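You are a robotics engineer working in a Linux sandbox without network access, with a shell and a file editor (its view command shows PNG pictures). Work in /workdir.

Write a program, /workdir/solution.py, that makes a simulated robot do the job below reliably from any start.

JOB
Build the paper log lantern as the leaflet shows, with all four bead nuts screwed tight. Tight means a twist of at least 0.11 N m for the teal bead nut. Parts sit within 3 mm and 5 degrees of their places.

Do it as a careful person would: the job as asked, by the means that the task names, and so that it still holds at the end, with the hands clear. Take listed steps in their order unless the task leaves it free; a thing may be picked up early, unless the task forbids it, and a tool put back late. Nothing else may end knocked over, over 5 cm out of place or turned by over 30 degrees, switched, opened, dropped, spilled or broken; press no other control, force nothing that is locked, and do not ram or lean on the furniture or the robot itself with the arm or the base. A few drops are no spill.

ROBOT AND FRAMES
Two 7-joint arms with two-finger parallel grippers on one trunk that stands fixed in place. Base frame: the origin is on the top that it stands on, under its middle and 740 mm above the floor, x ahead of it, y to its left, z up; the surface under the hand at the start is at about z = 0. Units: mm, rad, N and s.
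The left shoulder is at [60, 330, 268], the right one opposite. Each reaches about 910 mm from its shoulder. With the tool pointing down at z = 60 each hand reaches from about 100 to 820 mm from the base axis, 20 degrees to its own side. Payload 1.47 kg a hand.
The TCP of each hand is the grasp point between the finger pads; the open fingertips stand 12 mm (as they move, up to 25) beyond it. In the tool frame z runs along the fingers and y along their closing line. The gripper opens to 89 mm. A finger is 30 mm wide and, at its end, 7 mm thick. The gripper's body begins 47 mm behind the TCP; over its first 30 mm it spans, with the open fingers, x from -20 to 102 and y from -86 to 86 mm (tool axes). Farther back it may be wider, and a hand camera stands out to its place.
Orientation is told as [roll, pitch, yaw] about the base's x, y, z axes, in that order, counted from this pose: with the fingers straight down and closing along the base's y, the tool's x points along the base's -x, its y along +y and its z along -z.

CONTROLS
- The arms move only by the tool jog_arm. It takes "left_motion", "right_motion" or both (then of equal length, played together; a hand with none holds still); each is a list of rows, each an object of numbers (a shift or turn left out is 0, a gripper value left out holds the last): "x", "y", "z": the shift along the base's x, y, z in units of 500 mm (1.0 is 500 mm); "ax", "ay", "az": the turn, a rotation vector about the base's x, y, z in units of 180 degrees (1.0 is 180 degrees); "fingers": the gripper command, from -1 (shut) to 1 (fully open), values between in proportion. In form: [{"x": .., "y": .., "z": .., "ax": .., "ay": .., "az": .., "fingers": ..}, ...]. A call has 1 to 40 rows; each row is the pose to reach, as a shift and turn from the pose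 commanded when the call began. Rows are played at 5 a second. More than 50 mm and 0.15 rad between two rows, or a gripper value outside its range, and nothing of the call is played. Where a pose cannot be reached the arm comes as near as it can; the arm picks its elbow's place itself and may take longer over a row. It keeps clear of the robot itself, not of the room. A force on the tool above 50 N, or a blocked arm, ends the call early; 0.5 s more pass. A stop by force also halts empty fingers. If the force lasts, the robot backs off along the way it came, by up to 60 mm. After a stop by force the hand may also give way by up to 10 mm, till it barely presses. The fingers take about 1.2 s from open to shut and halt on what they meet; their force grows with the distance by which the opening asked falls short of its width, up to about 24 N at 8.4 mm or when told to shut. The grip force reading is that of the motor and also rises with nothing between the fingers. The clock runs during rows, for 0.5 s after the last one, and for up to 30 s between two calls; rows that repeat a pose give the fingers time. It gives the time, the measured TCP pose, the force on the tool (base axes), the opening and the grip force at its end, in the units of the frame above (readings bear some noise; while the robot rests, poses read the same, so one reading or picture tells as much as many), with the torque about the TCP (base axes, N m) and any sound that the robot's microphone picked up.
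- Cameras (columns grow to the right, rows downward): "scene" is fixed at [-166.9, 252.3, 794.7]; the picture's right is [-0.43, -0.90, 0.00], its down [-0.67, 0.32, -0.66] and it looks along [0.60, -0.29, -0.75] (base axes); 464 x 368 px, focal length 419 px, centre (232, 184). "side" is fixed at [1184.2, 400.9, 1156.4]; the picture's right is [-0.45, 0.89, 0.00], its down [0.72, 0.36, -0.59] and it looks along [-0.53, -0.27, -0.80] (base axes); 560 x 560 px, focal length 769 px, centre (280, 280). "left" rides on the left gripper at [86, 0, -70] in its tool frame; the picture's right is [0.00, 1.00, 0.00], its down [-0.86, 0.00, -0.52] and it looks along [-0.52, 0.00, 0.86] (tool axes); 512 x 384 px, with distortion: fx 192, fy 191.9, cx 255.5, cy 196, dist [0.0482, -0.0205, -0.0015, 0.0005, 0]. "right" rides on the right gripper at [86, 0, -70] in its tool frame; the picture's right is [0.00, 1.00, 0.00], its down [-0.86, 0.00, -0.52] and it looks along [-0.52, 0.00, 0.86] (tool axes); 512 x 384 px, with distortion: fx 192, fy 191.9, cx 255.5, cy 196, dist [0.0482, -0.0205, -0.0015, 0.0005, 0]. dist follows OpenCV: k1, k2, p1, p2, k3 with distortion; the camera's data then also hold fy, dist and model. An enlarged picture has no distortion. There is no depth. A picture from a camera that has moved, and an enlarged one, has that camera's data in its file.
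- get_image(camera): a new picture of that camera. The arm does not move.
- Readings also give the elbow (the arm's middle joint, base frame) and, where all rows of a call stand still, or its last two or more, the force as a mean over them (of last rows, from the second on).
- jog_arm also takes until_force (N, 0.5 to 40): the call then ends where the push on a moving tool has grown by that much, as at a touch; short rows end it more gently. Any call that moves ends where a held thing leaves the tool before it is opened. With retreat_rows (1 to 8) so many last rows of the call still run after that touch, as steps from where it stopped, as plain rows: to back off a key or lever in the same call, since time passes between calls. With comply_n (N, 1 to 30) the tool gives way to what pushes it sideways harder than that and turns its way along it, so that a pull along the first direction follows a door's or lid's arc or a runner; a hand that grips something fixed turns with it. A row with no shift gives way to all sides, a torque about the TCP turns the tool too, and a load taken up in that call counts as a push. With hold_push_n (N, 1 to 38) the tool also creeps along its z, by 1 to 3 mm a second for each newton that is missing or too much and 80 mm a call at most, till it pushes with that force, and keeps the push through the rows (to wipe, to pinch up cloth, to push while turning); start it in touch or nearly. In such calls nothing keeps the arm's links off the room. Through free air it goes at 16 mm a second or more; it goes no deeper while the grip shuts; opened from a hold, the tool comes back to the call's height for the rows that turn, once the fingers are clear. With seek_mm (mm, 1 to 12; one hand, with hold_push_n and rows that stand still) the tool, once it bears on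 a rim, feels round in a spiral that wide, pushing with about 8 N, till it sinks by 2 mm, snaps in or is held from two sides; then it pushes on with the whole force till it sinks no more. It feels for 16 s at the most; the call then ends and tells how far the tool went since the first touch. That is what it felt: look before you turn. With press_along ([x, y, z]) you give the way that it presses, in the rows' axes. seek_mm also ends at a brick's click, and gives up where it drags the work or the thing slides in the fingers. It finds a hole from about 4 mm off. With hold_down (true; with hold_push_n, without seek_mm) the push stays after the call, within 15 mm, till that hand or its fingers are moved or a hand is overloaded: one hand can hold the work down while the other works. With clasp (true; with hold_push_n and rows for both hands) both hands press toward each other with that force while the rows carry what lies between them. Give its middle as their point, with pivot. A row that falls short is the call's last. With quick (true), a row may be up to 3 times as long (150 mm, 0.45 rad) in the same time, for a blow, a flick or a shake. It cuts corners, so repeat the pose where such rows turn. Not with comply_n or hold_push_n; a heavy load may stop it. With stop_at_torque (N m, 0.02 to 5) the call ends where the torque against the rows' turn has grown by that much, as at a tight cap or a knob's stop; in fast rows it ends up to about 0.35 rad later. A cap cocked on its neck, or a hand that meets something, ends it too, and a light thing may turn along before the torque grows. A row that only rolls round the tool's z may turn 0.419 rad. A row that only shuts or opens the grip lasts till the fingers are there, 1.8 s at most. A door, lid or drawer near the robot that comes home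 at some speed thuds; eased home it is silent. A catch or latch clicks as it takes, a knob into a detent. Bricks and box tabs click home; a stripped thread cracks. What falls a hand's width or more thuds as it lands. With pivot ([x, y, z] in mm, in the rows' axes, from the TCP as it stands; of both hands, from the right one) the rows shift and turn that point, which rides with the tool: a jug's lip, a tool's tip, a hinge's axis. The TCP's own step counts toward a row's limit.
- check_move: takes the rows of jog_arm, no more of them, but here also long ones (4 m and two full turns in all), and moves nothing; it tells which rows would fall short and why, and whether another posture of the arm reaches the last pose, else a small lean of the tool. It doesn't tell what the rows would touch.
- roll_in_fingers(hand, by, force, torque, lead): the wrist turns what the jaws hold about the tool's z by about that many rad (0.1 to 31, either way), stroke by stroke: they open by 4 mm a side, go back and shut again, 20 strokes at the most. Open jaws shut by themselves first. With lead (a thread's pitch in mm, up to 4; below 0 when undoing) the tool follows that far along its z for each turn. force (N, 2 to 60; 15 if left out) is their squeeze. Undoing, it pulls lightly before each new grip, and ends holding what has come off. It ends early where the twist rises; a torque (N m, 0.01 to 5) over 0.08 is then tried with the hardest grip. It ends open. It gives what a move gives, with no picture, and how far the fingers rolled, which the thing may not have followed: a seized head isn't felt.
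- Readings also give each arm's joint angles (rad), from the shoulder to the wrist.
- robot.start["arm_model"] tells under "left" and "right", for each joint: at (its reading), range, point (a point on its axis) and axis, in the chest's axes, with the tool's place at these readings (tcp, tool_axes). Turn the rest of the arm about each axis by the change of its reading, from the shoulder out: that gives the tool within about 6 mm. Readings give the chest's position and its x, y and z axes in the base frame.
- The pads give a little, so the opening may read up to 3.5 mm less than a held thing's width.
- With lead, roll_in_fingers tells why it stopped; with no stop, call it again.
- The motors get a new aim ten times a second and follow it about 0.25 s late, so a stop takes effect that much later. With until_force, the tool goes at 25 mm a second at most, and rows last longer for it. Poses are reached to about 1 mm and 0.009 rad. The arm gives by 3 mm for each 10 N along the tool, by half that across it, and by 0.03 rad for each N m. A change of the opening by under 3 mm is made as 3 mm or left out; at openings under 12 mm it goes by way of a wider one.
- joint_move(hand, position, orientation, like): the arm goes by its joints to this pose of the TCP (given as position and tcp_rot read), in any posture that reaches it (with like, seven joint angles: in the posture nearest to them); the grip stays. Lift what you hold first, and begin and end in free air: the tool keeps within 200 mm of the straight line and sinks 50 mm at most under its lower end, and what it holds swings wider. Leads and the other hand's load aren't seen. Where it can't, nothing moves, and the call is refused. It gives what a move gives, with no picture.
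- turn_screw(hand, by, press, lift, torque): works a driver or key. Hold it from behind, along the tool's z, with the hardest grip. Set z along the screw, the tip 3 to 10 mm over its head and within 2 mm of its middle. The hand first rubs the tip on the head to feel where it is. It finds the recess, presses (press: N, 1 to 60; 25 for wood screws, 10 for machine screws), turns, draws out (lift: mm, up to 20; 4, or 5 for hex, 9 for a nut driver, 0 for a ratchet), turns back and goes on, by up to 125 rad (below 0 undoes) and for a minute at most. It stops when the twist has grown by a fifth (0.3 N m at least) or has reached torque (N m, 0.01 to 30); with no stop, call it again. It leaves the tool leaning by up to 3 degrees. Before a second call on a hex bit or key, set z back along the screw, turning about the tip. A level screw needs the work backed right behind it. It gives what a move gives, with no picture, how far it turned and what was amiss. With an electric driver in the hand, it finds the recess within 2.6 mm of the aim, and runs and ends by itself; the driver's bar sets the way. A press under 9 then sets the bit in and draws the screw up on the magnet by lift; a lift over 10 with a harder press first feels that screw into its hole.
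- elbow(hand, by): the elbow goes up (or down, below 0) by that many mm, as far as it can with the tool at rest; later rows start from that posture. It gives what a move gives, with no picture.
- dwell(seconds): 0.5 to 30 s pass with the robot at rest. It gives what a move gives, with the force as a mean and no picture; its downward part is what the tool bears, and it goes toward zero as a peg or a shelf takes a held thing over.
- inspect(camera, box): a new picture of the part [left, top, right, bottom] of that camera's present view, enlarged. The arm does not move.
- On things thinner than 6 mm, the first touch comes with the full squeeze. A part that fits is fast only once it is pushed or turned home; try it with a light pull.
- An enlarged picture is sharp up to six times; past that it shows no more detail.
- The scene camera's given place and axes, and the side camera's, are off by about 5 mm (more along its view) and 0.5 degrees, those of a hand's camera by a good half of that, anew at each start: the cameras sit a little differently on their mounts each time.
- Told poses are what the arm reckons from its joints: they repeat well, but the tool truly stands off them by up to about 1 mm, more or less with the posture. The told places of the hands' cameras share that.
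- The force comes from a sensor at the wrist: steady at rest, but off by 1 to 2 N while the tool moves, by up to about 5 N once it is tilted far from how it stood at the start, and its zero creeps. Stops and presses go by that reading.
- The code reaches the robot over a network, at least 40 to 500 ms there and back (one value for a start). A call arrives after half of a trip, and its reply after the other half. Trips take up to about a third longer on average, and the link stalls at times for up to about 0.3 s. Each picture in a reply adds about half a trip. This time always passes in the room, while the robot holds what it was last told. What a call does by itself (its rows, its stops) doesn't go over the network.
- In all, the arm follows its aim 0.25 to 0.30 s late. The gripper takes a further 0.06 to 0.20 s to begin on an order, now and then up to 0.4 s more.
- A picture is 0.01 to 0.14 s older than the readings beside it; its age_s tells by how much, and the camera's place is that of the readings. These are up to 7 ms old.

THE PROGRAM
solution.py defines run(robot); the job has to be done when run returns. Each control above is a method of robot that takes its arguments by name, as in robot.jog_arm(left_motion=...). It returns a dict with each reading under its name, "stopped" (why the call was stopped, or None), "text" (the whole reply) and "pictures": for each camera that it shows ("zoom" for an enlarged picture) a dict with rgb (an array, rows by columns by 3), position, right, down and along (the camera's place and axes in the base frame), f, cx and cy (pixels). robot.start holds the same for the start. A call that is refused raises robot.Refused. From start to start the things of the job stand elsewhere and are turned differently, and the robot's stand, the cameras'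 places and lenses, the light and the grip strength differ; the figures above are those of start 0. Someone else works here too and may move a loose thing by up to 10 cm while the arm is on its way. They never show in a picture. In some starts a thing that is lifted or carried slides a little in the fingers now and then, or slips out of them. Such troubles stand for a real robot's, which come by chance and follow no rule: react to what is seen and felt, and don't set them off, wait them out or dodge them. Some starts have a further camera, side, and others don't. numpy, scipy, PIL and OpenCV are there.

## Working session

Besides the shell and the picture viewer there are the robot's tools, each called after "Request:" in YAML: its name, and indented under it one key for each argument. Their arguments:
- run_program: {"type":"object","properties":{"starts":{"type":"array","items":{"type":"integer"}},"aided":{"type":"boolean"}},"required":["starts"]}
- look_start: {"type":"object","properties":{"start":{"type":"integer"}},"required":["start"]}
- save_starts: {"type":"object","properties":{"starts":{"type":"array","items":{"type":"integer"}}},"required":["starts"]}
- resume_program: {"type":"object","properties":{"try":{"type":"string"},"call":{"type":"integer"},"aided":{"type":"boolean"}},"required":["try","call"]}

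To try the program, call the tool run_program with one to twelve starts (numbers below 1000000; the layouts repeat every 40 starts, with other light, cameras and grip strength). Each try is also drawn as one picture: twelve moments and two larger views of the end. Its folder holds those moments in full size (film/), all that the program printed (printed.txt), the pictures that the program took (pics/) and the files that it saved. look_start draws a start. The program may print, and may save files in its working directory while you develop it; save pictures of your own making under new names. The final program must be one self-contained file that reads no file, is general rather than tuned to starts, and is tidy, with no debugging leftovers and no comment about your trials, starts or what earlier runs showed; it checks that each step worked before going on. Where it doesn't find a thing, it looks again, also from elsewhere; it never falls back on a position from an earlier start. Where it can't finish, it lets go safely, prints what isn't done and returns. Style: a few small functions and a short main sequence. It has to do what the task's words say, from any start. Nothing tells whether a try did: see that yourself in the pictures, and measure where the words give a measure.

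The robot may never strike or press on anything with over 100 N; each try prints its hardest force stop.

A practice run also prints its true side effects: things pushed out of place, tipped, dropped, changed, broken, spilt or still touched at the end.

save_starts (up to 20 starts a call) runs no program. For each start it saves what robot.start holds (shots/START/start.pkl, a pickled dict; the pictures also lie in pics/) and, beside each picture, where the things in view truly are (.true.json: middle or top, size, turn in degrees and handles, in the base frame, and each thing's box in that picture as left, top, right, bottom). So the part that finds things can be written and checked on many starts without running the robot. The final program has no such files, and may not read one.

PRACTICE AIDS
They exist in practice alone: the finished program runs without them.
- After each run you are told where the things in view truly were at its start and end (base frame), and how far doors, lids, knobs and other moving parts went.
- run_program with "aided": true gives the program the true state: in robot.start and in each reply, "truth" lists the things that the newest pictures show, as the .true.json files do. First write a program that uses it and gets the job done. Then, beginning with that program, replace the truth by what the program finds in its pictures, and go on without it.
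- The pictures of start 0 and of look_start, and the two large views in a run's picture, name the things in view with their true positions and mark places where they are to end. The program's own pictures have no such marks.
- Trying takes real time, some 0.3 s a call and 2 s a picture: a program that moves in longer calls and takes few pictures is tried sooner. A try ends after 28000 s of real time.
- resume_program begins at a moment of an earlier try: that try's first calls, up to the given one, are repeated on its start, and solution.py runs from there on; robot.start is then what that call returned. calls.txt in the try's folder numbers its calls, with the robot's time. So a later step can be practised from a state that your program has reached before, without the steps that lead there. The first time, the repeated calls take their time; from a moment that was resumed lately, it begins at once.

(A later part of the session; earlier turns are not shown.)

```bash
cd /workdir && python - <<'E'
import glob,re,numpy as np
for f in sorted(glob.glob('/workdir/runs/0[234]*/trace.txt')):
    L=open(f).read().split('\n')
    for i,l in enumerate(L):
        m=re.search(r'#(\d+) held (\w+) share=([\d.]+).*moved \[(.*?)\] \[(.*?)\]',l)
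        if m:
            d=np.array(m[4].split(),float)
            s=L[i+1].split()
            if s and s[0]=='slid' and len(s)>5 and s[2][0] in '01' and (float(s[1])<.62 or abs(d[2])>.7 and d[2]<0): print(f.split('/')[3],m[1],m[2],m[3],d,m[5],L[i+1], [x.strip()[:40] for x in L[i+1:i+12] if 'seat' in x or 'TROUBLE' in x or 'seek ' in x][:3])
E
```

```text
023_start45 14 shade 0.60 [ 6.   -0.17 -0.21] -0.  -0.2  0.     slid 0.6 0.73 [ 4.7 -0.5 -1. ] ['seat shade 11.37']
023_start45 18 shade 0.59 [ 3.81  1.18 -0.2 ]  0.  -0.2 -0.     slid 0.59 0.67 [ 3.8  1.2 -1. ] ['seat shade 11.88', 'TROUBLE the shade has shifted in the fin']
023_start45 20 shade 0.36 [ 5.4  -2.13  0.05]  0. -0.  0.    slid 0.36 0.41 [ 6.5 -2.6  1.4] ['TROUBLE the shade has shifted in the fin']
024_start49 67 frame 0.90 [-0.46 -0.6   2.9 ] -0.1 -0.3 -0.1    slid 0.51 0.9 [-0.5 -0.6  2.9] ['seat frame 0.61']
024_start50 9 light 0.97 [-0.86  0.39 -1.91] 0.2 0.2 0.     slid 0.82 0.98 [-0.9  0.4 -1.9] ['seat light -0.31']
026_start1000 69 gold 0.99 [ 0.59  0.49 -2.14] -0.3  0.2  0.1    slid 0.78 0.99 [ 0.6  0.5 -2.1] ['seat gold -0.54']
027_start61 35 brown 0.20 [ 7.01 -0.02  0.  ] -0.   0.  -0.8    slid 0.2 0.22 [-7.1  0.1 -2.1] ['TROUBLE the brown log has shifted in the']
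027_start63 20 shade 0.60 [  4.87  -1.53 -11.25] -0.6 -0.5  0.     slid 0.23 0.6 [  4.9  -1.5 -11.3] ['seat shade 10.35']
027_start63 22 shade 0.99 [-3.59  1.14 -4.9 ] -0.1 -2.   0.     slid 0.71 0.99 [-3.6  1.1 -4.9] ['seat shade 1.07']
027_start77 26 gold 0.99 [-1.42  0.15 -2.17] -0.  -0.6  0.2    slid 0.71 0.99 [-1.4  0.1 -2.2] ['seat gold -0.26']
027_start77 48 gold 0.99 [-0.24  0.31 -2.04] 0.2 0.3 0.3    slid 0.77 0.99 [-0.2  0.3 -2. ] ['seat gold -0.24']
027_start77 63 frame 0.74 [-1.93  0.59  4.6 ] 0.6 2.  0.2    slid 0.48 0.74 [-1.9  0.6  4.6] ['seat frame -0.93']
027_start81 38 brown 0.97 [ 0.93 -0.38 -3.12] 0.3 1.8 0.1    slid 0.8 0.97 [ 0.9 -0.4 -3.1] ['seat brown -0.78']
027_start82 72 frame 0.53 [-1.9  -1.56  0.1 ] -0.   0.1 -0.2    slid 0.53 0.59 [-1.8 -1.7  0.8] ['TROUBLE the top frame has shifted in the']
029_start67 56 brown 0.97 [ 1.56 -0.08 -1.66] -0.3 -2.2  0.     slid 0.82 0.97 [ 1.6 -0.1 -1.7] ['seat brown -0.8']
029_start69 46 gold 0.97 [ 0.3   0.37 -2.62] -0.2 -2.   0.     slid 0.81 0.97 [ 0.3  0.4 -2.6] ['seat gold -0.51']
034_start113 11 light 0.99 [-0.92  0.41 -4.42]  0.1 -0.3 -0.     slid 0.75 0.99 [-0.9  0.4 -4.4] ['seat light 0.27']
034_start113 16 shade 0.88 [0.65 0.54 1.44]  0.2  0.3 -0.     slid 0.58 0.88 [0.7 0.5 1.4] ['seat shade 1.64']
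034_start118 96 nut 0.96 [-0.34 -0.68  2.43] -0.   0.8 -0.     slid 0.48 0.96 [-0.3 -0.7  2.4] ['seat nut -0.07']
034_start169 9 light 0.95 [-0.35 -0.13 -3.72] 0.1 0.3 0.     slid 0.73 0.95 [-0.4 -0.1 -3.7] ['seat light 2.67', 'seek 0.07 [[-4.4, 4.7, -0.1]]']
038_start125 21 gold 1.00 [-0.27  0.11 -2.64] -0.3 -0.1  0.1    slid 0.72 1.0 [-0.3  0.1 -2.6] ['seat gold -0.24']
038_start143 67 frame 0.43 [0.2  1.13 0.35] -0.1 -0.2  0.     slid 0.43 0.55 [-0.4  1.6  2. ] ['TROUBLE the top frame has shifted in the']
038_start156 71 nut 0.88 [-0.85  0.03  3.27]  0.   0.8 -0.     slid 0.39 0.88 [-0.9  0.   3.3] ['seat nut 5.07', 'seek -0.22 [[-2.1, -2.3, -5.2]]']
043_start46 45 gold 0.96 [-0.06  1.06 -3.92]  0.3  2.8 -0.3    slid 0.78 0.96 [-0.1  1.1 -3.9] ['seat gold -0.4']
043_start46 56 brown 0.97 [ 0.38 -1.24 -0.96]  0.  -3.1 -0.3    slid 0.81 0.97 [ 0.4 -1.2 -1. ] ['seat brown -0.64']
045_start2017 46 gold 0.96 [-0.25 -0.72 -3.46]  0.1 -2.9 -0.1    slid 0.81 0.96 [-0.2 -0.7 -3.5] ['seat gold -0.71']
045_start2021 15 shade 0.91 [-2.12 -0.07 -1.99] 0.2 0.2 0.     slid 0.63 0.91 [-2.1 -0.1 -2. ] ['seat shade 0.12']
045_start2021 70 nut 0.82 [-5.    0.42 -1.67] -0.3 -0.4 -0.     slid 0.33 0.82 [-5.   0.4 -1.7] ['seat nut 0.33']
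045_start2032 47 gold 0.97 [-0.27 -0.24 -3.62]  0.5  1.9 -0.1    slid 0.81 0.97 [-0.3 -0.2 -3.6] ['seat gold -0.61']
```

```bash
cd /workdir && cat runs/0{2[6-9],3,4}*/trace.txt | grep "seat nut" | awk '{printf "%.1f\n", int($3*2+100)/2-50}' | sort -n | uniq -c; grep -h -A1 "seat nut" runs/0{2[6-9],3,4}*/trace.txt | grep -A1 "seat nut [0-3]\.[0-9]" | grep -A1 -E "seat nut ([1-3]\.|0\.[89])" | cut -c1-250 | head -60
```

```text
      1 -1.0
     83 -0.5
     21 0.0
      1 1.0
      3 1.5
      3 2.0
      8 2.5
     43 3.0
     74 3.5
     41 4.0
     28 4.5
     10 5.0
      1 6.0
   seat nut 3.93
  [1077.2] l jog_arm 1 rows to [0. 0. 0.] f=None {'hold_push_n': 4, 'seek_mm': 3} -> stopped in row 1 (left hand): it sank and bears again, or is held from two sides; the commanded pose is now the measured one p=[388.4, 148.3, 117.8] r=[-0.002, -0.00
--
   seat nut 3.41
  [1248.3] l jog_arm 1 rows to [0. 0. 0.] f=None {'hold_push_n': 4, 'seek_mm': 3} -> stopped in row 1 (left hand): it sank and bears again, or is held from two sides; the commanded pose is now the measured one p=[473.2, 49.3, 117.1] r=[0.007, 0.007, 
--
   seat nut 3.92
  [1409.9] r jog_arm 1 rows to [0. 0. 0.] f=None {'hold_push_n': 4, 'seek_mm': 3} -> stopped in row 1 (right hand): it sank and bears again, or is held from two sides; the commanded pose is now the measured one p=[378.0, 62.4, 117.2] r=[-0.009, 0.0, 
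--
   seat nut 3.53
  [1012.0] r jog_arm 1 rows to [0. 0. 0.] f=None {'hold_push_n': 4, 'seek_mm': 3} -> stopped in row 1 (right hand): it sank and bears again, or is held from two sides; the commanded pose is now the measured one p=[499.3, 79.2, 117.5] r=[-0.014, -0.00
--
   seat nut 3.86
  [1435.9] l jog_arm 1 rows to [0. 0. 0.] f=None {'hold_push_n': 4, 'seek_mm': 3} -> stopped in row 1 (left hand): it sank and bears again, or is held from two sides; the commanded pose is now the measured one p=[339.8, 145.8, 117.1] r=[-0.005, 0.002
--
   seat nut 3.62
  [1511.9] r jog_arm 1 rows to [0. 0. 0.] f=None {'hold_push_n': 4, 'seek_mm': 3} -> stopped in row 1 (right hand): it sank and bears again, or is held from two sides; the commanded pose is now the measured one p=[437.5, 154.4, 117.2] r=[0.0, 0.0, -1
--
   seat nut 3.32
  [1431.0] l jog_arm 1 rows to [0. 0. 0.] f=None {'hold_push_n': 4, 'seek_mm': 3} -> stopped in row 1 (left hand): it sank and bears again, or is held from two sides; the commanded pose is now the measured one p=[426.8, 552.0, 117.5] r=[-0.001, 0.0, 
--
   seat nut 3.74
  [1642.6] l jog_arm 1 rows to [0. 0. 0.] f=None {'hold_push_n': 4, 'seek_mm': 3} -> stopped in row 1 (left hand): it sank and bears again, or is held from two sides; the commanded pose is now the measured one p=[523.7, 643.6, 117.6] r=[-0.012, 0.0, 
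--
   seat nut 3.64
  [784.7] l jog_arm 1 rows to [0. 0. 0.] f=None {'hold_push_n': 4, 'seek_mm': 3} -> stopped in row 1 (left hand): it sank and bears again, or is held from two sides; the commanded pose is now the measured one p=[381.3, 698.3, 117.0] r=[-0.005, 0.0, -
--
   seat nut 2.17
  [1156.7] l jog_arm 2 rows to [ 0.   0.  -2.2] f=None {'until_force': 10} ->  p=[422.7, 617.2, 119.5] r=[-0.003, 0.0, -0.077] F=[0.3, -2.5, 0.1] M=[-0.08, 0.07, 0.0] w=24.5/24.3 
--
   seat nut 3.91
  [1011.2] l jog_arm 1 rows to [0. 0. 0.] f=None {'hold_push_n': 4, 'seek_mm': 3} -> stopped in row 1 (left hand): it sank and bears again, or is held from two sides; the commanded pose is now the measured one p=[241.9, -111.6, 117.4] r=[-0.018, 0.00
--
   seat nut 3.56
  [1201.6] l jog_arm 1 rows to [0. 0. 0.] f=None {'hold_push_n': 4, 'seek_mm': 3} -> stopped in row 1 (left hand): it sank and bears again, or is held from two sides; the commanded pose is now the measured one p=[173.9, -41.0, 117.2] r=[-0.002, 0.003
--
   seat nut 3.34
  [1345.0] l jog_arm 1 rows to [0. 0. 0.] f=None {'hold_push_n': 4, 'seek_mm': 3} -> stopped in row 1 (left hand): it sank and bears again, or is held from two sides; the commanded pose is now the measured one p=[304.7, -27.8, 117.1] r=[-0.003, -0.00
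--
   seat nut 3.74
  [801.9] l jog_arm 1 rows to [0. 0. 0.] f=None {'hold_push_n': 4, 'seek_mm': 3} -> stopped in row 1 (left hand): it sank and bears again, or is held from two sides; the commanded pose is now the measured one p=[247.3, 3.0, 117.6] r=[-0.002, -0.005, 
--
   seat nut 3.36
  [817.3] l jog_arm 1 rows to [0. 0. 0.] f=None {'hold_push_n': 4, 'seek_mm': 3} -> stopped in row 1 (left hand): it sank and bears again, or is held from two sides; the commanded pose is now the measured one p=[381.2, 515.6, 116.8] r=[-0.011, 0.014,
--
   seat nut 1.99
  [971.6] l jog_arm 2 rows to [ 0.  0. -2.] f=None {'until_force': 10} ->  p=[510.1, 547.4, 118.2] r=[0.0, -0.002, -1.493] F=[-0.6, -0.6, 4.5] M=[-0.05, 0.23, -0.01] w=24.8/24.1 
--
   seat nut 3.27
  [972.3] l jog_arm 1 rows to [0. 0. 0.] f=None {'hold_push_n': 4, 'seek_mm': 3} -> stopped in row 1 (left hand): it sank and bears again, or is held from two sides; the commanded pose is now the measured one p=[330.6, -203.3, 117.3] r=[-0.004, 0.009
--
   seat nut 3.44
  [1205.5] l jog_arm 1 rows to [0. 0. 0.] f=None {'hold_push_n': 4, 'seek_mm': 3} -> stopped in row 1 (left hand): it sank and bears again, or is held from two sides; the commanded pose is now the measured one p=[412.6, -249.8, 116.6] r=[-0.005, 0.00
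--
   seat nut 2.39
  [1479.7] l jog_arm 2 rows to [ 0.   0.  -2.4] f=None {'until_force': 10} ->  p=[283.1, -279.9, 117.9] r=[-0.002, 0.0, -2.55] F=[1.4, -0.1, 0.5] M=[-0.02, 0.27, -0.01] w=24.9/25.6 
--
   seat nut 3.84
  [945.3] r jog_arm 1 rows to [0. 0. 0.] f=None {'hold_push_n': 4, 'seek_mm': 3} ->  p=[370.3, -630.6, 117.3] r=[0.004, -0.004, -2.939] F=[-5.6, 2.6, 6.1] M=[0.06, -0.02, -0.02] w=24.3/21.7 {'the right tool went since the first touch': [-3.5, 8.9, -0
--
```

```bash
cd /workdir && grep -n "FETCH nut\|TROUBLE\|TRUTH\|hole\|locate nut" runs/045_start2031/trace.txt | cut -c1-220 | sed -n 1,70p
```

```text
125:TROUBLE the fingers did not shut on the gold log
126:   TRUTH [('tern base', [184.0, -29.0, 48.0], 162.0, 0), ('tea light', [184.0, -28.0, 32.0], 14.0, 0), ('ard shade', [184.0, -28.0, 44.0], -98.0, 0), ('paper log', [111.0, 120.0, 8.0], 28.0, 0), ('paper log', [137.0,
171:TROUBLE the arm did not get to its place (stopped (left hand): the held thing left the tool; the commanded pose is now the measured one)
172:   TRUTH [('tern base', [184.0, -28.0, 48.0], 162.0, 0), ('tea light', [184.0, -28.0, 32.0], 14.0, 0), ('ard shade', [184.0, -28.0, 44.0], -97.0, 0), ('paper log', [199.0, 16.0, 22.0], -18.0, 0), ('paper log', [169.0
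431:FETCH nut left [399.50923035 161.46752155] 0.0 1
436:  #68 locate nut share=0.92 at [400.7 161.9  -0. ] yaw=-0.0 moved [ 1.23  0.41 -0.  ] [-0. -0. -0.]
437:   hole 0.9509070294784581
444:TROUBLE the arm did not get to its place (stopped (left hand): the held thing left the tool; the commanded pose is now the measured one)
445:   TRUTH [('tern base', [184.0, -29.0, 48.0], 163.0, 0), ('tea light', [184.0, -28.0, 32.0], 14.0, 0), ('ard shade', [184.0, -29.0, 44.0], -97.0, 0), ('paper log', [198.0, 16.0, 22.0], -17.0, 0), ('paper log', [169.0
449:  #70 locate nut share=0.22 at [126.3 -61.3  84. ] yaw=163.1 moved [-1.96  0.45  0.  ] [-0.  0. -0.]
451:  #71 locate nut share=0.20 at [127.9 -61.3  87. ] yaw=163.1 moved [-3.52  0.02 -0.  ] [-0.  0.  0.]
453:  #72 locate nut share=0.13 at [127.3 -59.5  90. ] yaw=163.1 moved [-2.4  -1.51 -0.  ] [-0. -0. -0.]
460:FETCH nut left [371.50923035  18.46752155] 0.0 1
465:  #73 locate nut share=0.46 at [371.6  13.    0. ] yaw=-0.0 moved [ 0.13 -2.43  0.  ] [-0. -0. -0.]
466:  #74 locate nut share=0.44 at [371.7  13.    0. ] yaw=-0.0 moved [ 0.14 -2.42  0.  ] [-0. -0. -0.]
467:  #75 locate nut1.57 share=0.65 at [370.8  13.2  -0. ] yaw=-3.2 moved [-0.72 -2.29 -0.  ] [ 0.  -0.  -3.2]
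468:  #76 locate nut1.57 share=0.62 at [372.5  18.8  -0. ] yaw=153.8 moved [ 0.83 -3.36 -0.  ] [ 0.  -0.   3.8]
469:  #77 locate nut1.57 share=0.62 at [367.8  17.9  -0. ] yaw=-126.6 moved [-0.27 -4.39 -0.  ] [ 0.   0.  -6.6]
470:  #78 locate nut2.18 share=0.67 at [372.6  17.9  -0. ] yaw=131.5 moved [ 1.54 -2.2  -0.  ] [-0.  -0.  11.5]
471:  #79 locate nut2.18 share=0.90 at [368.2  17.2   0. ] yaw=-94.6 moved [ 0.19 -3.77  0.  ] [ 0.  -0.  25.4]
472:  #80 locate nut2.18 share=0.92 at [368.   16.9   0. ] yaw=-89.2 moved [-1.4 -3.5  0. ] [0.  0.  0.8]
473:  #81 locate nut2.18 share=0.96 at [368.   16.8   0. ] yaw=-84.8 moved [-2.89 -2.39  0.  ] [  0.    0.  -24.8]
474:TROUBLE the bead nut lies otherwise than it seemed
475:   TRUTH [('tern base', [184.0, -29.0, 48.0], 163.0, 0), ('tea light', [184.0, -28.0, 32.0], 14.0, 0), ('ard shade', [184.0, -29.0, 44.0], -97.0, 0), ('paper log', [198.0, 16.0, 22.0], -17.0, 0), ('paper log', [229.0
477:FETCH nut left [315.50923035 -66.53247845] 0.0 1
485:  #82 locate nut share=0.85 at [315.7 -68.7   0. ] yaw=-0.0 moved [ 0.22 -2.12  0.  ] [ 0. -0. -0.]
486:   hole 0.7701375245579568
572:  #86 locate nut share=0.93 at [123.6 -60.2  84. ] yaw=162.4 moved [-0.37 -0.59  0.  ] [-0. -0. -0.]
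574:FETCH nut right [ 364.50923035 -469.53247845] 0.0 1
582:  #87 locate nut share=0.79 at [ 363.6 -468.7   -0. ] yaw=0.0 moved [-0.93  0.8  -0.  ] [-0.  0.  0.]
583:  #88 locate nut share=0.81 at [ 363.6 -468.7   -0. ] yaw=0.0 moved [-0.93  0.8  -0.  ] [-0.  0.  0.]
584:  #89 locate nut1.57 share=0.62 at [ 368.5 -470.4   -0. ] yaw=106.7 moved [-2.75 -3.08 -0.  ] [  0.   -0.  -13.3]
585:  #90 locate nut1.57 share=0.67 at [ 363.9 -469.    -0. ] yaw=-109.8 moved [-0.13 -0.81 -0.  ] [-0.   0.  10.2]
586:  #91 locate nut1.57 share=0.60 at [ 363.7 -470.1   -0. ] yaw=-82.9 moved [ 0.59 -0.8  -0.  ] [-0.   0.   7.1]
587:  #92 locate nut1.57 share=0.60 at [ 364.1 -470.7   -0. ] yaw=-48.2 moved [ 0.21 -1.28 -0.  ] [ -0.    0.  -18.2]
588:  #93 locate nut2.18 share=0.67 at [ 364.5 -469.2   -0. ] yaw=-111.5 moved [-0.33 -0.17 -0.  ] [ 0.  -0.   8.5]
589:  #94 locate nut2.18 share=0.65 at [ 364.4 -469.8   -0. ] yaw=-99.1 moved [ 0.24 -0.14 -0.  ] [ 0.   0.  -9.1]
590:   hole 0.8087355031799476
679:  #98 locate nut share=0.80 at [240.7   0.7  84. ] yaw=162.6 moved [-0.69 -0.88 -0.  ] [-0.  0.  0.]
681:FETCH nut left [ 220.50923035 -343.53247845] 0.0 8
690:  #99 locate nut share=0.88 at [ 220.6 -343.2    0. ] yaw=0.0 moved [0.1  0.35 0.  ] [-0. -0.  0.]
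691:   hole 0.7897234832851836
697:TROUBLE the arm did not get to its place (stopped (left hand): the held thing left the tool; the commanded pose is now the measured one)
698:   TRUTH [(' bead nut', [369.0, 17.0, 12.0], 55.0, 125), (' bead nut', [234.0, -314.0, 13.0], -34.0, 90)]
702:  #101 locate nut share=0.17 at [207.8 -87.6  84. ] yaw=162.6 moved [ 4.77 -1.45  0.  ] [ 0.  0. -0.]
704:  #102 locate nut share=0.11 at [212.8 -87.8  87. ] yaw=162.6 moved [-0.03 -2.74  0.  ] [-0.  0.  0.]
706:  #103 locate nut share=0.09 at [209.9 -89.6  90. ] yaw=162.6 moved [ 2.11 -0.13 -0.  ] [ 0. -0.  0.]
712:FETCH nut left [ 231.50923035 -317.53247845] 0.0 8
717:  #104 locate nut share=0.60 at [ 230.3 -320.4    0. ] yaw=-0.0 moved [-1.2  -2.83  0.  ] [ 0.  0. -0.]
718:  #105 locate nut share=0.60 at [ 230.3 -320.4    0. ] yaw=-0.0 moved [-1.21 -2.82  0.  ] [ 0.  0. -0.]
719:  #106 locate nut1.57 share=0.60 at [ 233.1 -319.8    0. ] yaw=34.6 moved [ 0.29 -2.76  0.  ] [0.  0.  4.6]
720:  #107 locate nut1.57 share=0.60 at [ 233.3 -319.6    0. ] yaw=61.3 moved [-0.9  -2.61  0.  ] [-0.  -0.   1.3]
721:  #108 locate nut1.57 share=0.67 at [ 234.8 -316.4   -0. ] yaw=76.2 moved [ 1.14 -3.26 -0.  ] [  0.   -0.  -13.8]
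722:  #109 locate nut1.57 share=0.71 at [ 234.7 -315.3    0. ] yaw=105.7 moved [ 0.38 -3.85  0.  ] [ -0.    0.  -14.3]
723:  #110 locate nut1.57 share=0.94 at [ 233.8 -314.3    0. ] yaw=148.5 moved [-0.41 -3.95  0.  ] [-0.   0.  -1.5]
724:  #111 locate nut1.57 share=0.69 at [ 233.  -314.1    0. ] yaw=179.2 moved [-1.48 -3.44  0.  ] [-0.   0.  -0.8]
725:  #112 locate nut1.57 share=0.67 at [ 232.1 -314.7    0. ] yaw=-128.9 moved [-2.72 -0.88  0.  ] [ 0.   0.  -8.9]
726:  #113 locate nut1.57 share=0.62 at [ 229.6 -319.9    0. ] yaw=-47.6 moved [ 1.14 -2.81  0.  ] [-0.   0.  12.4]
727:  #114 locate nut1.57 share=0.62 at [ 230.4 -320.2    0. ] yaw=-33.6 moved [ 0.37 -2.92  0.  ] [ 0.  -0.  -3.6]
728:  #115 locate nut2.18 share=0.60 at [ 233.2 -320.     0. ] yaw=14.3 moved [ 0.2  -3.01  0.  ] [ -0.    0.  -15.7]
729:  #116 locate nut2.18 share=0.60 at [ 234.6 -315.3    0. ] yaw=96.7 moved [ 2.25 -3.12  0.  ] [-0.  -0.   6.7]
730:  #117 locate nut2.18 share=0.65 at [ 233.8 -314.2    0. ] yaw=150.0 moved [-0.34 -4.06  0.  ] [-0.  0. -0.]
731:  #118 locate nut2.18 share=0.65 at [ 232.8 -314.    -0. ] yaw=-164.0 moved [-1.33 -3.49 -0.  ] [-0. -0. 16.]
732:  #119 locate nut2.18 share=0.62 at [ 232.4 -314.1    0. ] yaw=-155.9 moved [-2.51 -2.51  0.  ] [ 0.  -0.  -5.9]
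733:  #120 locate nut2.18 share=0.65 at [ 229.4 -317.6    0. ] yaw=-51.4 moved [-1.01 -1.87  0.  ] [-0.   0.   8.6]
734:  #121 locate nut2.18 share=0.79 at [ 231.  -319.4    0. ] yaw=-29.0 moved [ 0.51 -1.81  0.  ] [-0. -0.  1.]
735:TROUBLE the bead nut lies otherwise than it seemed
736:   TRUTH [(' bead nut', [369.0, 17.0, 12.0], 55.0, 125), (' bead nut', [234.0, -314.0, 13.0], -34.0, 90)]
738:FETCH nut left [ 233.83890217 -314.3108074 ] 1.57 8
743:  #122 locate nut1.57 share=0.94 at [ 233.3 -314.9    0. ] yaw=147.7 moved [0.13 0.73 0.  ] [ 0.   0.  -0.8]
```

```bash
cd /workdir && awk 'NR>738' runs/045_start2031/trace.txt | grep -v "locate nut[12]\|locate base\|CONFIRM\|turned" | grep -n "FETCH nut\|TROUBLE\|TRUTH\|hole\|locate nut\|heard" | cut -c1-200 | head -60; awk '/FETCH nut left \[36[89]/{c++} c==1' runs/045_start2031/trace.txt | grep -v "#" | head -40 | cut -c1-230
```

```text
15:FETCH nut left [ 229.15443925 -199.36639774] 0.0 1
20:  #123 locate nut share=0.79 at [ 239.8 -192.9   -0. ] yaw=0.0 moved [ 1.64  0.48 -0.  ] [0. 0. 0.]
21:  #124 locate nut share=0.79 at [ 239.8 -192.9   -0. ] yaw=0.0 moved [ 1.64  0.48 -0.  ] [0. 0. 0.]
22:   hole 0.9232409381663113
100:TROUBLE the base is not where it was seen
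101:   TRUTH [('tern base', [205.0, -26.0, 48.0], 143.0, 0), ('tea light', [206.0, -26.0, 32.0], -6.0, 0), ('ard shade', [205.0, -26.0, 44.0], -117.0, 0), ('paper log', [234.0, 11.0, 22.0], -37.0, 0),
114:  #146 locate nut share=0.76 at [213.5 -93.   84. ] yaw=142.9 moved [-0.73  0.07  0.  ] [-0.  0.  0.]
115:  #147 locate nut share=0.85 at [215. -92.  87.] yaw=142.9 moved [-1.37 -1.65 -0.  ] [ 0. -0.  0.]
116:  #148 locate nut share=0.48 at [209.4 -94.5  90. ] yaw=142.9 moved [1.6  3.72 0.  ] [-0.  0.  0.]
135:  #154 locate nut share=0.85 at [214.7 -92.6  84. ] yaw=141.0 moved [-0.78 -0.23  0.  ] [-0. -0. -0.]
136:FETCH nut left [367.99369227  16.77457719] 2.18 8
151:FETCH nut left [354.6865699   25.33714957] 0.0 1
156:  #156 locate nut share=0.54 at [359.7   9.9  -0. ] yaw=-0.0 moved [ 2.03  2.59 -0.  ] [ 0. -0. -0.]
157:  #157 locate nut share=0.52 at [359.7   9.9  -0. ] yaw=-0.0 moved [ 2.02  2.57 -0.  ] [ 0. -0. -0.]
158:TROUBLE the bead nut lies otherwise than it seemed
159:   TRUTH [('tern base', [208.0, -26.0, 48.0], 141.0, 0), ('tea light', [209.0, -26.0, 32.0], -8.0, 0), ('ard shade', [208.0, -26.0, 44.0], -119.0, 0), ('paper log', [238.0, 10.0, 22.0], -39.0, 0),
161:FETCH nut left [356.64858053   5.03555851] 2.18 8
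169:  #164 locate nut share=0.48 at [362.2  10.    0. ] yaw=-64.4 moved [-2.06  7.11  0.  ] [-0. -0. -0.]
180:FETCH nut left [354.6865699   25.33714957] 0.0 1
183:TROUBLE the bead nut is gone from its place
184:   TRUTH [('tern base', [208.0, -26.0, 48.0], 141.0, 0), ('tea light', [209.0, -26.0, 32.0], -8.0, 0), ('ard shade', [208.0, -26.0, 44.0], -119.0, 0), ('paper log', [238.0, 10.0, 22.0], -39.0, 0),
187:  #170 locate nut share=0.11 at [198.7  35.2  84. ] yaw=141.1 moved [-1.15  5.16  0.  ] [-0.  0.  0.]
188:  #171 locate nut share=0.09 at [203.9  39.2  87. ] yaw=141.1 moved [-2.61 -1.27 -0.  ] [ 0.  0. -0.]
189:  #172 locate nut share=0.13 at [202.   34.9  90. ] yaw=141.1 moved [-3.85  3.31  0.  ] [-0. -0.  0.]
194:FETCH nut left [335.50923035   2.46752155] 0.0 1
199:  #173 locate nut share=0.58 at [333.2  -1.6   0. ] yaw=0.0 moved [-2.3  -1.08  0.  ] [0. 0. 0.]
200:  #174 locate nut share=0.56 at [333.3  -1.7   0. ] yaw=0.0 moved [-2.24 -1.18  0.  ] [0. 0. 0.]
201:   hole 0.21515860634425374
202:TROUBLE the bead nut lies otherwise than it seemed
203:   TRUTH [('tern base', [208.0, -26.0, 48.0], 141.0, 0), ('tea light', [209.0, -26.0, 32.0], -8.0, 0), ('ard shade', [208.0, -26.0, 44.0], -119.0, 0), ('paper log', [238.0, 10.0, 22.0], -39.0, 0),
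205:TROUBLE no hand reaches a bead nut
206:   TRUTH [('tern base', [208.0, -26.0, 48.0], 141.0, 0), ('tea light', [209.0, -26.0, 32.0], -8.0, 0), ('ard shade', [208.0, -26.0, 44.0], -119.0, 0), ('paper log', [238.0, 10.0, 22.0], -39.0, 0),
207:TROUBLE no hand reaches a bead nut
208:   TRUTH [('tern base', [208.0, -26.0, 48.0], 141.0, 0), ('tea light', [209.0, -26.0, 32.0], -8.0, 0), ('ard shade', [208.0, -26.0, 44.0], -119.0, 0), ('paper log', [238.0, 10.0, 22.0], -39.0, 0),
209:TROUBLE no hand reaches a bead nut
210:   TRUTH [('tern base', [208.0, -26.0, 48.0], 141.0, 0), ('tea light', [209.0, -26.0, 32.0], -8.0, 0), ('ard shade', [208.0, -26.0, 44.0], -119.0, 0), ('paper log', [238.0, 10.0, 22.0], -39.0, 0),
211:TROUBLE no hand reaches a bead nut
212:   TRUTH [('tern base', [208.0, -26.0, 48.0], 141.0, 0), ('tea light', [209.0, -26.0, 32.0], -8.0, 0), ('ard shade', [208.0, -26.0, 44.0], -119.0, 0), ('paper log', [238.0, 10.0, 22.0], -39.0, 0),
213:TROUBLE no hand reaches a bead nut
214:   TRUTH [('tern base', [208.0, -26.0, 48.0], 141.0, 0), ('tea light', [209.0, -26.0, 32.0], -8.0, 0), ('ard shade', [208.0, -26.0, 44.0], -119.0, 0), ('paper log', [238.0, 10.0, 22.0], -39.0, 0),
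215:TROUBLE no hand reaches a bead nut
216:   TRUTH [('tern base', [208.0, -26.0, 48.0], 141.0, 0), ('tea light', [209.0, -26.0, 32.0], -8.0, 0), ('ard shade', [208.0, -26.0, 44.0], -119.0, 0), ('paper log', [238.0, 10.0, 22.0], -39.0, 0),
217:TROUBLE no hand reaches a bead nut
218:   TRUTH [('tern base', [208.0, -26.0, 48.0], 141.0, 0), ('tea light', [209.0, -26.0, 32.0], -8.0, 0), ('ard shade', [208.0, -26.0, 44.0], -119.0, 0), ('paper log', [238.0, 10.0, 22.0], -39.0, 0),
219:TROUBLE no hand reaches a bead nut
220:   TRUTH [('tern base', [208.0, -26.0, 48.0], 141.0, 0), ('tea light', [209.0, -26.0, 32.0], -8.0, 0), ('ard shade', [208.0, -26.0, 44.0], -119.0, 0), ('paper log', [238.0, 10.0, 22.0], -39.0, 0),
221:TROUBLE no hand reaches a bead nut
222:   TRUTH [('tern base', [208.0, -26.0, 48.0], 141.0, 0), ('tea light', [209.0, -26.0, 32.0], -8.0, 0), ('ard shade', [208.0, -26.0, 44.0], -119.0, 0), ('paper log', [238.0, 10.0, 22.0], -39.0, 0),
223:TROUBLE no hand reaches a bead nut
224:   TRUTH [('tern base', [208.0, -26.0, 48.0], 141.0, 0), ('tea light', [209.0, -26.0, 32.0], -8.0, 0), ('ard shade', [208.0, -26.0, 44.0], -119.0, 0), ('paper log', [238.0, 10.0, 22.0], -39.0, 0),
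225:TROUBLE no hand reaches a bead nut
226:   TRUTH [('tern base', [208.0, -26.0, 48.0], 141.0, 0), ('tea light', [209.0, -26.0, 32.0], -8.0, 0), ('ard shade', [208.0, -26.0, 44.0], -119.0, 0), ('paper log', [238.0, 10.0, 22.0], -39.0, 0),
227:TROUBLE no hand reaches a bead nut
228:   TRUTH [('tern base', [208.0, -26.0, 48.0], 141.0, 0), ('tea light', [209.0, -26.0, 32.0], -8.0, 0), ('ard shade', [208.0, -26.0, 44.0], -119.0, 0), ('paper log', [238.0, 10.0, 22.0], -39.0, 0),
```

```bash
cd /workdir && cat t38.py
```

```text
from sim import *
s,th=load(33); f=Fake(s); b=f.b=Bench(f); b.leaflet=L[33]; furnish(b)
b.base=Part('base',flat(451,522,0,np.radians(157))); b.built=STEPS[:14]
for a in b.arms: b.readings.update(f.put(a,a.resting)); a.aim=a.tool
print(b.arms[0].chain.limits[6])
for yaw in range(0,360,15):
    p=Part('nut',flat(480,340,0,np.radians(yaw)),1.57); b.loose=[p]
    print(yaw,[(lambda r:r and (round(float(r[0]),1),round(float(r[2][6]),1),r[3]))(b.plan_grip(a,p,TILTS)) for a in b.arms],end='; ')
```

```bash
cd /workdir && awk 'NR>873 && NR<922' runs/045_start2031/trace.txt | grep -v "TRUTH" | cut -c1-220; python - <<'E'
import glob,re
# outcome of rightings of nuts in all runs
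for f in sorted(glob.glob('/workdir/runs/0[234]*/trace.txt')):
    L=[l.strip() for l in open(f) if l.startswith(('FETCH','TROUBLE'))]
    for i,l in enumerate(L):
        if l.startswith('FETCH nut') and l.split()[-2]!='0.0': print(f.split('/')[3],l.split()[-2][:4],'->',[(x.split()[-2][:4] if x[0]=='F' else x[8:40]) for x in L[i+1:i+4]])
E
```

```text
  [1339.7] l jog_arm 2 rows to [0. 0. 0.] f=None  ->  p=[258.9, 581.1, 419.8] r=[0.002, 0.0, -2.239] F=[-0.5, -0.5, 1.3] M=[0.08, -0.05, -0.01] w=35.6/0.1 
  [1342.9] r joint_move   ->  p=[398.7, -288.4, 421.7] r=[0.001, 0.0, -3.017] F=[-0.5, -0.2, 0.9] M=[0.03, -0.07, -0.01] w=32.8/0.1 
  [1344.9] r joint_move   ->  p=[271.5, -620.7, 420.9] r=[-0.004, 0.002, 2.201] F=[-0.4, -0.5, 1.1] M=[0.07, -0.03, 0.0] w=32.8/0.2 
  [1347.6] r joint_move   ->  p=[-97.1, -675.5, 419.6] r=[0.001, 0.002, 1.143] F=[-0.5, -0.1, 0.9] M=[0.01, -0.06, -0.01] w=32.8/0.1 
  [1350.0] l joint_move   ->  p=[459.3, 265.0, 311.8] r=[-0.002, 0.0, -2.499] F=[-0.2, -0.6, 0.8] M=[0.08, 0.0, -0.02] w=35.6/0.0 
  [1352.1] l joint_move   ->  p=[212.1, -91.0, 190.1] r=[0.0, -0.002, -2.765] F=[-0.4, -0.1, 1.4] M=[0.02, -0.03, -0.01] w=35.6/0.0 
  #145 locate base share=0.67 at [203.9 -26.6  -0. ] yaw=142.9 moved [-1.04  0.79 -0.  ] [-0.   0.  -0.2]
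  #146 locate nut share=0.76 at [213.5 -93.   84. ] yaw=142.9 moved [-0.73  0.07  0.  ] [-0.  0.  0.]
   CONFIRM nut 0 0.76 0.7
  #147 locate nut share=0.85 at [215. -92.  87.] yaw=142.9 moved [-1.37 -1.65 -0.  ] [ 0. -0.  0.]
   CONFIRM nut 3 0.85 2.1
  #148 locate nut share=0.48 at [209.4 -94.5  90. ] yaw=142.9 moved [1.6  3.72 0.  ] [-0.  0.  0.]
   CONFIRM nut 6 0.48 4.0
  [1354.9] l jog_arm 3 rows to [0. 0. 0.] f=None  ->  p=[212.7, -90.6, 190.1] r=[0.0, -0.002, 2.519] F=[-0.3, -0.4, 1.4] M=[0.06, -0.03, -0.02] w=35.6/0.0 
  [1355.9] l jog_arm 2 rows to [0. 0. 0.] f=None  ->  p=[212.7, -90.6, 190.0] r=[0.0, -0.002, 2.517] F=[-0.4, 0.0, 1.2] M=[0.01, -0.03, -0.02] w=32.8/0.0 
  [1356.8] l jog_arm 1 rows to [0. 0. 8.] f=None  ->  p=[213.2, -91.3, 197.7] r=[0.0, -0.002, 2.517] F=[-0.3, -0.4, 1.4] M=[0.07, -0.02, -0.01] w=32.8/0.0 
  [1359.3] l jog_arm 9 rows to [  1.8  -0.7 -83.8] f=None  ->  p=[214.9, -91.8, 114.0] r=[0.0, -0.004, 2.517] F=[-0.3, -0.6, 1.0] M=[0.09, -0.01, -0.01] w=32.8/0.2 
  [1361.0] l jog_arm 5 rows to [0. 0. 0.] f=None  ->  p=[214.7, -91.8, 114.0] r=[-0.002, 0.003, -1.967] F=[-0.2, -0.3, 1.0] M=[0.04, -0.01, -0.01] w=32.8/0.0 
  [1362.6] l jog_arm 2 rows to [0. 0. 0.] f=None  ->  p=[214.6, -91.8, 114.0] r=[-0.002, 0.002, -1.969] F=[-1.3, -0.3, 1.5] M=[0.02, 0.03, 0.01] w=24.8/27.9 
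  [1363.5] l jog_arm 1 rows to [ 0.  0. -1.] f=None  ->  p=[214.6, -91.8, 114.0] r=[-0.002, 0.002, -1.969] F=[-1.1, 0.6, 3.8] M=[0.09, -0.02, -0.02] w=24.8/28.0 
  [1364.3] l jog_arm 13 rows to [0. 0. 0.] f=None {'stop_at_torque': 0.08} -> stopped in row 2 (left hand): the torque grew by the amount asked; the commanded pose is now the measured one p=[214.8, -91.8, 113.9] r=[-0.00
   turned 0.007000000000000117 True
  [1365.7] l jog_arm 2 rows to [0. 0. 0.] f=None  ->  p=[214.8, -91.8, 113.8] r=[-0.002, 0.002, -1.974] F=[0.1, -0.4, 1.0] M=[0.06, 0.03, -0.01] w=33.6/0.1 
  [1366.6] l jog_arm 1 rows to [ 0.2 -0.2 -0. ] f=None  ->  p=[214.8, -91.8, 113.8] r=[-0.002, 0.002, -1.974] F=[-0.3, -0.4, 1.2] M=[0.06, -0.02, -0.01] w=33.6/0.0 
  [1367.4] l jog_arm 1 rows to [0. 0. 0.] f=None  ->  p=[214.8, -91.8, 113.8] r=[-0.002, 0.002, -1.974] F=[-0.2, -0.5, 1.1] M=[0.07, -0.01, 0.0] w=33.6/0.0 
  [1369.0] l jog_arm 2 rows to [0. 0. 0.] f=None  ->  p=[214.8, -91.8, 113.8] r=[-0.002, 0.001, -1.968] F=[-0.1, -0.7, 1.0] M=[0.07, 0.01, 0.03] w=24.8/27.5 
  [1369.9] l jog_arm 1 rows to [ 0.   0.  -2.5] f=None  ->  p=[214.8, -91.9, 113.8] r=[-0.002, 0.001, -1.968] F=[-1.1, 1.8, 5.3] M=[0.07, 0.01, 0.01] w=24.8/28.5 
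  [1371.2] l jog_arm 3 rows to [ 0.   0.  -0.5] f=None  ->  p=[214.2, -93.0, 113.8] r=[-0.005, 0.0, -2.08] F=[-2.3, 2.1, 8.0] M=[0.15, 0.03, 0.19] w=24.0/28.0 
  [1372.5] l jog_arm 3 rows to [ 0.   0.  -0.5] f=None  ->  p=[214.5, -92.8, 113.7] r=[0.0, 0.002, -2.203] F=[-0.8, 0.2, 6.7] M=[0.16, 0.06, 0.24] w=24.0/28.0 
   twists 0.0 6.7 [0.19, 0.24]
  [1374.3] l jog_arm 2 rows to [0. 0. 0.] f=None  ->  p=[214.5, -92.8, 113.6] r=[0.0, 0.002, -2.203] F=[-0.4, -0.5, 1.3] M=[0.08, -0.03, -0.01] w=33.6/0.1 
  [1376.6] l jog_arm 8 rows to [ 0.   0.  79.6] f=None  ->  p=[215.0, -91.5, 190.3] r=[0.0, 0.002, -2.211] F=[-0.8, -0.5, 1.2] M=[0.08, -0.09, -0.01] w=33.6/0.0 
  #149 locate base share=0.69 at [206.9 -26.2   0. ] yaw=141.0 moved [-2.25 -2.2   0.  ] [-0.  -0.  -1.9]
  #150 locate base share=0.68 at [206.9 -26.2   0. ] yaw=141.0 moved [-2.25 -2.2   0.  ] [-0.  -0.  -1.9]
  #151 locate base share=0.69 at [206.9 -26.2   0. ] yaw=141.0 moved [-1.76 -2.6   0.  ] [-0.  -0.   9.6]
  #152 locate base share=0.45 at [206.8 -26.6  -0. ] yaw=143.4 moved [-2.66 -1.3  -0.  ] [  0.   -0.  -10.9]
  #153 locate base share=0.68 at [206.9 -26.2   0. ] yaw=141.0 moved [-2.25 -2.2   0.  ] [-0.  -0.  -1.9]
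  #154 locate nut share=0.85 at [214.7 -92.6  84. ] yaw=141.0 moved [-0.78 -0.23  0.  ] [-0. -0. -0.]
   CONFIRM nut 0 0.85 0.8
FETCH nut left [367.99369227  16.77457719] 2.18 8
  [1385.2] l jog_arm 2 rows to [0. 0. 0.] f=None  ->  p=[215.0, -91.6, 190.0] r=[0.0, 0.002, -2.211] F=[-0.6, -0.3, 1.4] M=[0.04, -0.06, -0.01] w=33.6/0.0 
  [1391.5] l joint_move   ->  p=[347.0, 24.0, 177.0] r=[-0.002, -0.152, -0.309] F=[0.0, -0.9, 1.2] M=[0.13, 0.05, 0.01] w=33.6/0.1 
  [1393.4] l jog_arm 2 rows to [0. 0. 0.] f=None  ->  p=[346.9, 24.0, 176.9] r=[-0.002, -0.152, -0.307] F=[-0.2, -0.7, 1.1] M=[0.11, 0.02, 0.01] w=50.4/0.0 
  [1394.8] l jog_arm 4 rows to [ 11.4  -3.6 -79.1] f=None  ->  p=[358.3, 19.8, 97.9] r=[0.0, -0.148, -0.307] F=[-0.6, -0.1, 1.5] M=[0.02, -0.02, 0.0] w=50.4/0.0 
  #155 locate nut2.18 share=0.94 at [368.4  16.9   0. ] yaw=-90.2 moved [-0.09  0.46  0.  ] [-0.  -0.  -5.4]
  [1396.2] l jog_arm 2 rows to [  4.9  -0.7 -29.7] f=None  ->  p=[363.5, 19.2, 67.6] r=[0.0, -0.148, -0.401] F=[0.1, -0.5, 1.5] M=[0.08, 0.07, 0.0] w=50.4/0.1 
  [1399.1] l jog_arm 11 rows to [  5.5  -2.3 -39.6] f=None {'until_force': 5} ->  p=[368.4, 17.1, 28.4] r=[0.0, -0.148, -0.401] F=[-0.4, -0.6, 1.5] M=[0.09, 0.0, 0.01] w=50.4/0.1 
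  [1400.8] l jog_arm 2 rows to [0. 0. 0.] f=None  ->  p=[368.3, 17.1, 28.3] r=[0.0, -0.148, -0.401] F=[-0.3, -0.5, 1.3] M=[0.09, 0.01, 0.01] w=27.6/27.9 
021_start12 2.] -> ['-82.', '-220', 'the bead nut does not go in']
021_start12 -82. -> ['-220', 'the bead nut does not go in', '-136']
021_start12 -220 -> ['the bead nut does not go in', '-136', '-48.']
021_start12 -136 -> ['-48.']
021_start12 -48. -> []
022_start0 139. -> ['-124', '-76.', '208.']
022_start0 -124 -> ['-76.', '208.', '162.']
022_start0 -76. -> ['208.', '162.']
022_start0 208. -> ['162.']
022_start0 162. -> []
022_start7 48.1 -> ['417.', '256.', '-1.1']
022_start7 417. -> ['256.', '-1.1', '-50.']
022_start7 256. -> ['-1.1', '-50.']
022_start7 -1.1 -> ['-50.']
022_start7 -50. -> []
023_start41 -49. -> ['44.]', '383.', 'the arm did not get to its place']
023_start41 44.] -> ['383.', 'the arm did not get to its place', '530.']
023_start41 383. -> ['the arm did not get to its place', '530.', 'no hand reaches a bead nut']
023_start41 530. -> ['no hand reaches a bead nut', 'no hand reaches a bead nut', 'no hand reaches a bead nut']
023_start42 -574 -> ['the base is not where it was see', 'the base is not where it was see', 'the base is not where it was see']
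023_start43 -196 -> ['-64.', '-64.', '19.]']
023_start43 -64. -> ['-64.', '19.]', 'the base is not where it was see']
023_start43 -64. -> ['19.]', 'the base is not where it was see', 'the base is not where it was see']
023_start43 19.] -> ['the base is not where it was see', 'the base is not where it was see', 'the base is not where it was see']
023_start44 -10. -> ['the base is not where it was see', ']', '40.8']
023_start44 ] -> ['40.8', '121.', 'the base is not where it was see']
023_start44 40.8 -> ['121.', 'the base is not where it was see', 'the base is not where it was see']
023_start44 121. -> ['the base is not where it was see', 'the base is not where it was see']
023_start45 -8.8 -> ['the base is not where it was see', 'the base is not where it was see', '398.']
023_start45 398. -> ['the base is not where it was see', '236.', 'the base is not where it was see']
023_start45 236. -> ['the base is not where it was see', 'no hand reaches the base', 'no hand reaches the base']
023_start46 -95. -> ['-46.', '-238', 'the base is not where it was see']
023_start46 -46. -> ['-238', 'the base is not where it was see', 'the base is not where it was see']
023_start46 -238 -> ['the base is not where it was see', 'the base is not where it was see', 'the base is not where it was see']
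023_start46 -28. -> ['the bead nut is gone from its pl', '17.]', 'the bead nut is gone from its pl']
023_start46 17.] -> ['the bead nut is gone from its pl', '-205', 'the base is not where it was see']
023_start46 -205 -> ['the base is not where it was see']
023_start48 -314 -> ['49.]', 'the base is not where it was see', 'the base is not where it was see']
023_start48 49.] -> ['the base is not where it was see', 'the base is not where it was see', 'the base is not where it was see']
024_start49 61.2 -> ['300.', '22.8', '298.']
024_start49 300. -> ['22.8', '298.']
024_start49 22.8 -> ['298.']
024_start49 298. -> []
024_start55 -105 -> ['121.', '-214', '-217']
024_start55 121. -> ['-214', '-217']
024_start55 -214 -> ['-217']
024_start55 -217 -> []
024_start57 -14. -> ['-27.', '42.]', '33.]']
024_start57 -27. -> ['42.]', '33.]']
024_start57 42.] -> ['33.]']
024_start57 33.] -> []
025_start1015 1.57 -> ['the bead nut lies otherwise than', 'there is no clear way for the ar', 'there is no clear way for the ar']
026_start1000 2.18 -> ['the hand did not get to its plac', '0.0', 'the bead nut lies otherwise than']
026_start1000 2.18 -> ['0.0', 'the base is not where it was see']
026_start1003 1.57 -> ['0.0', '1.57', '0.0']
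026_start1003 1.57 -> ['0.0']
026_start1012 2.18 -> ['the fingers did not shut on the ', '2.18', 'the bead nut lies otherwise than']
026_start1012 2.18 -> ['the bead nut lies otherwise than', '2.18', 'the bead nut lies otherwise than']
026_start1012 2.18 -> ['the bead nut lies otherwise than', '1.57', '0.0']
026_start1012 1.57 -> ['0.0', 'the bead nut lies otherwise than', '1.57']
026_start1012 1.57 -> ['0.0', '2.18', 'the bead nut lies otherwise than']
026_start1012 2.18 -> ['the bead nut lies otherwise than', '2.18', '0.0']
026_start1012 2.18 -> ['0.0', 'the bead nut lies otherwise than', '2.18']
026_start1012 2.18 -> ['0.0', 'the hand did not get to its plac', '0.0']
026_start1015 2.18 -> ['the bead nut lies otherwise than', '2.18', '0.0']
026_start1015 2.18 -> ['0.0', '2.18', 'the bead nut lies otherwise than']
026_start1015 2.18 -> ['the bead nut lies otherwise than', '2.18', 'the bead nut lies otherwise than']
026_start1015 2.18 -> ['the bead nut lies otherwise than', '2.18', 'the bead nut lies otherwise than']
026_start1015 2.18 -> ['the bead nut lies otherwise than', '2.18', 'the fingers did not shut on the ']
026_start1015 2.18 -> ['the fingers did not shut on the ', '2.18', 'the bead nut lies otherwise than']
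026_start1015 2.18 -> ['the bead nut lies otherwise than', '2.18', 'the bead nut lies otherwise than']
026_start1015 2.18 -> ['the bead nut lies otherwise than', '2.18', 'the bead nut lies otherwise than']
026_start1015 2.18 -> ['the bead nut lies otherwise than', '2.18', 'the bead nut lies otherwise than']
026_start1015 2.18 -> ['the bead nut lies otherwise than', '2.18', '0.0']
026_start1015 2.18 -> ['0.0', 'the bead nut lies otherwise than', '1.57']
026_start1015 1.57 -> ['0.0', 'the hand did not get to its plac']
027_start61 2.18 -> ['0.0', '0.0', '0.0']
027_start77 2.18 -> ['0.0', 'the bead nut lies otherwise than', '1.57']
027_start77 1.57 -> ['0.0', 'the bead nut lies otherwise than', '2.18']
027_start77 2.18 -> ['0.0']
038_start131 1.57 -> ['the bead nut lies otherwise than', '2.18', '0.0']
038_start131 2.18 -> ['0.0', 'the bead nut lies otherwise than', '1.57']
038_start131 1.57 -> ['0.0', '0.0', '0.0']
038_start138 2.18 -> ['0.0']
045_start2031 1.57 -> ['0.0', 'the base is not where it was see', '2.18']
045_start2031 2.18 -> ['0.0', 'the bead nut lies otherwise than', '2.18']
045_start2031 2.18 -> ['0.0', 'the bead nut is gone from its pl', '0.0']
```

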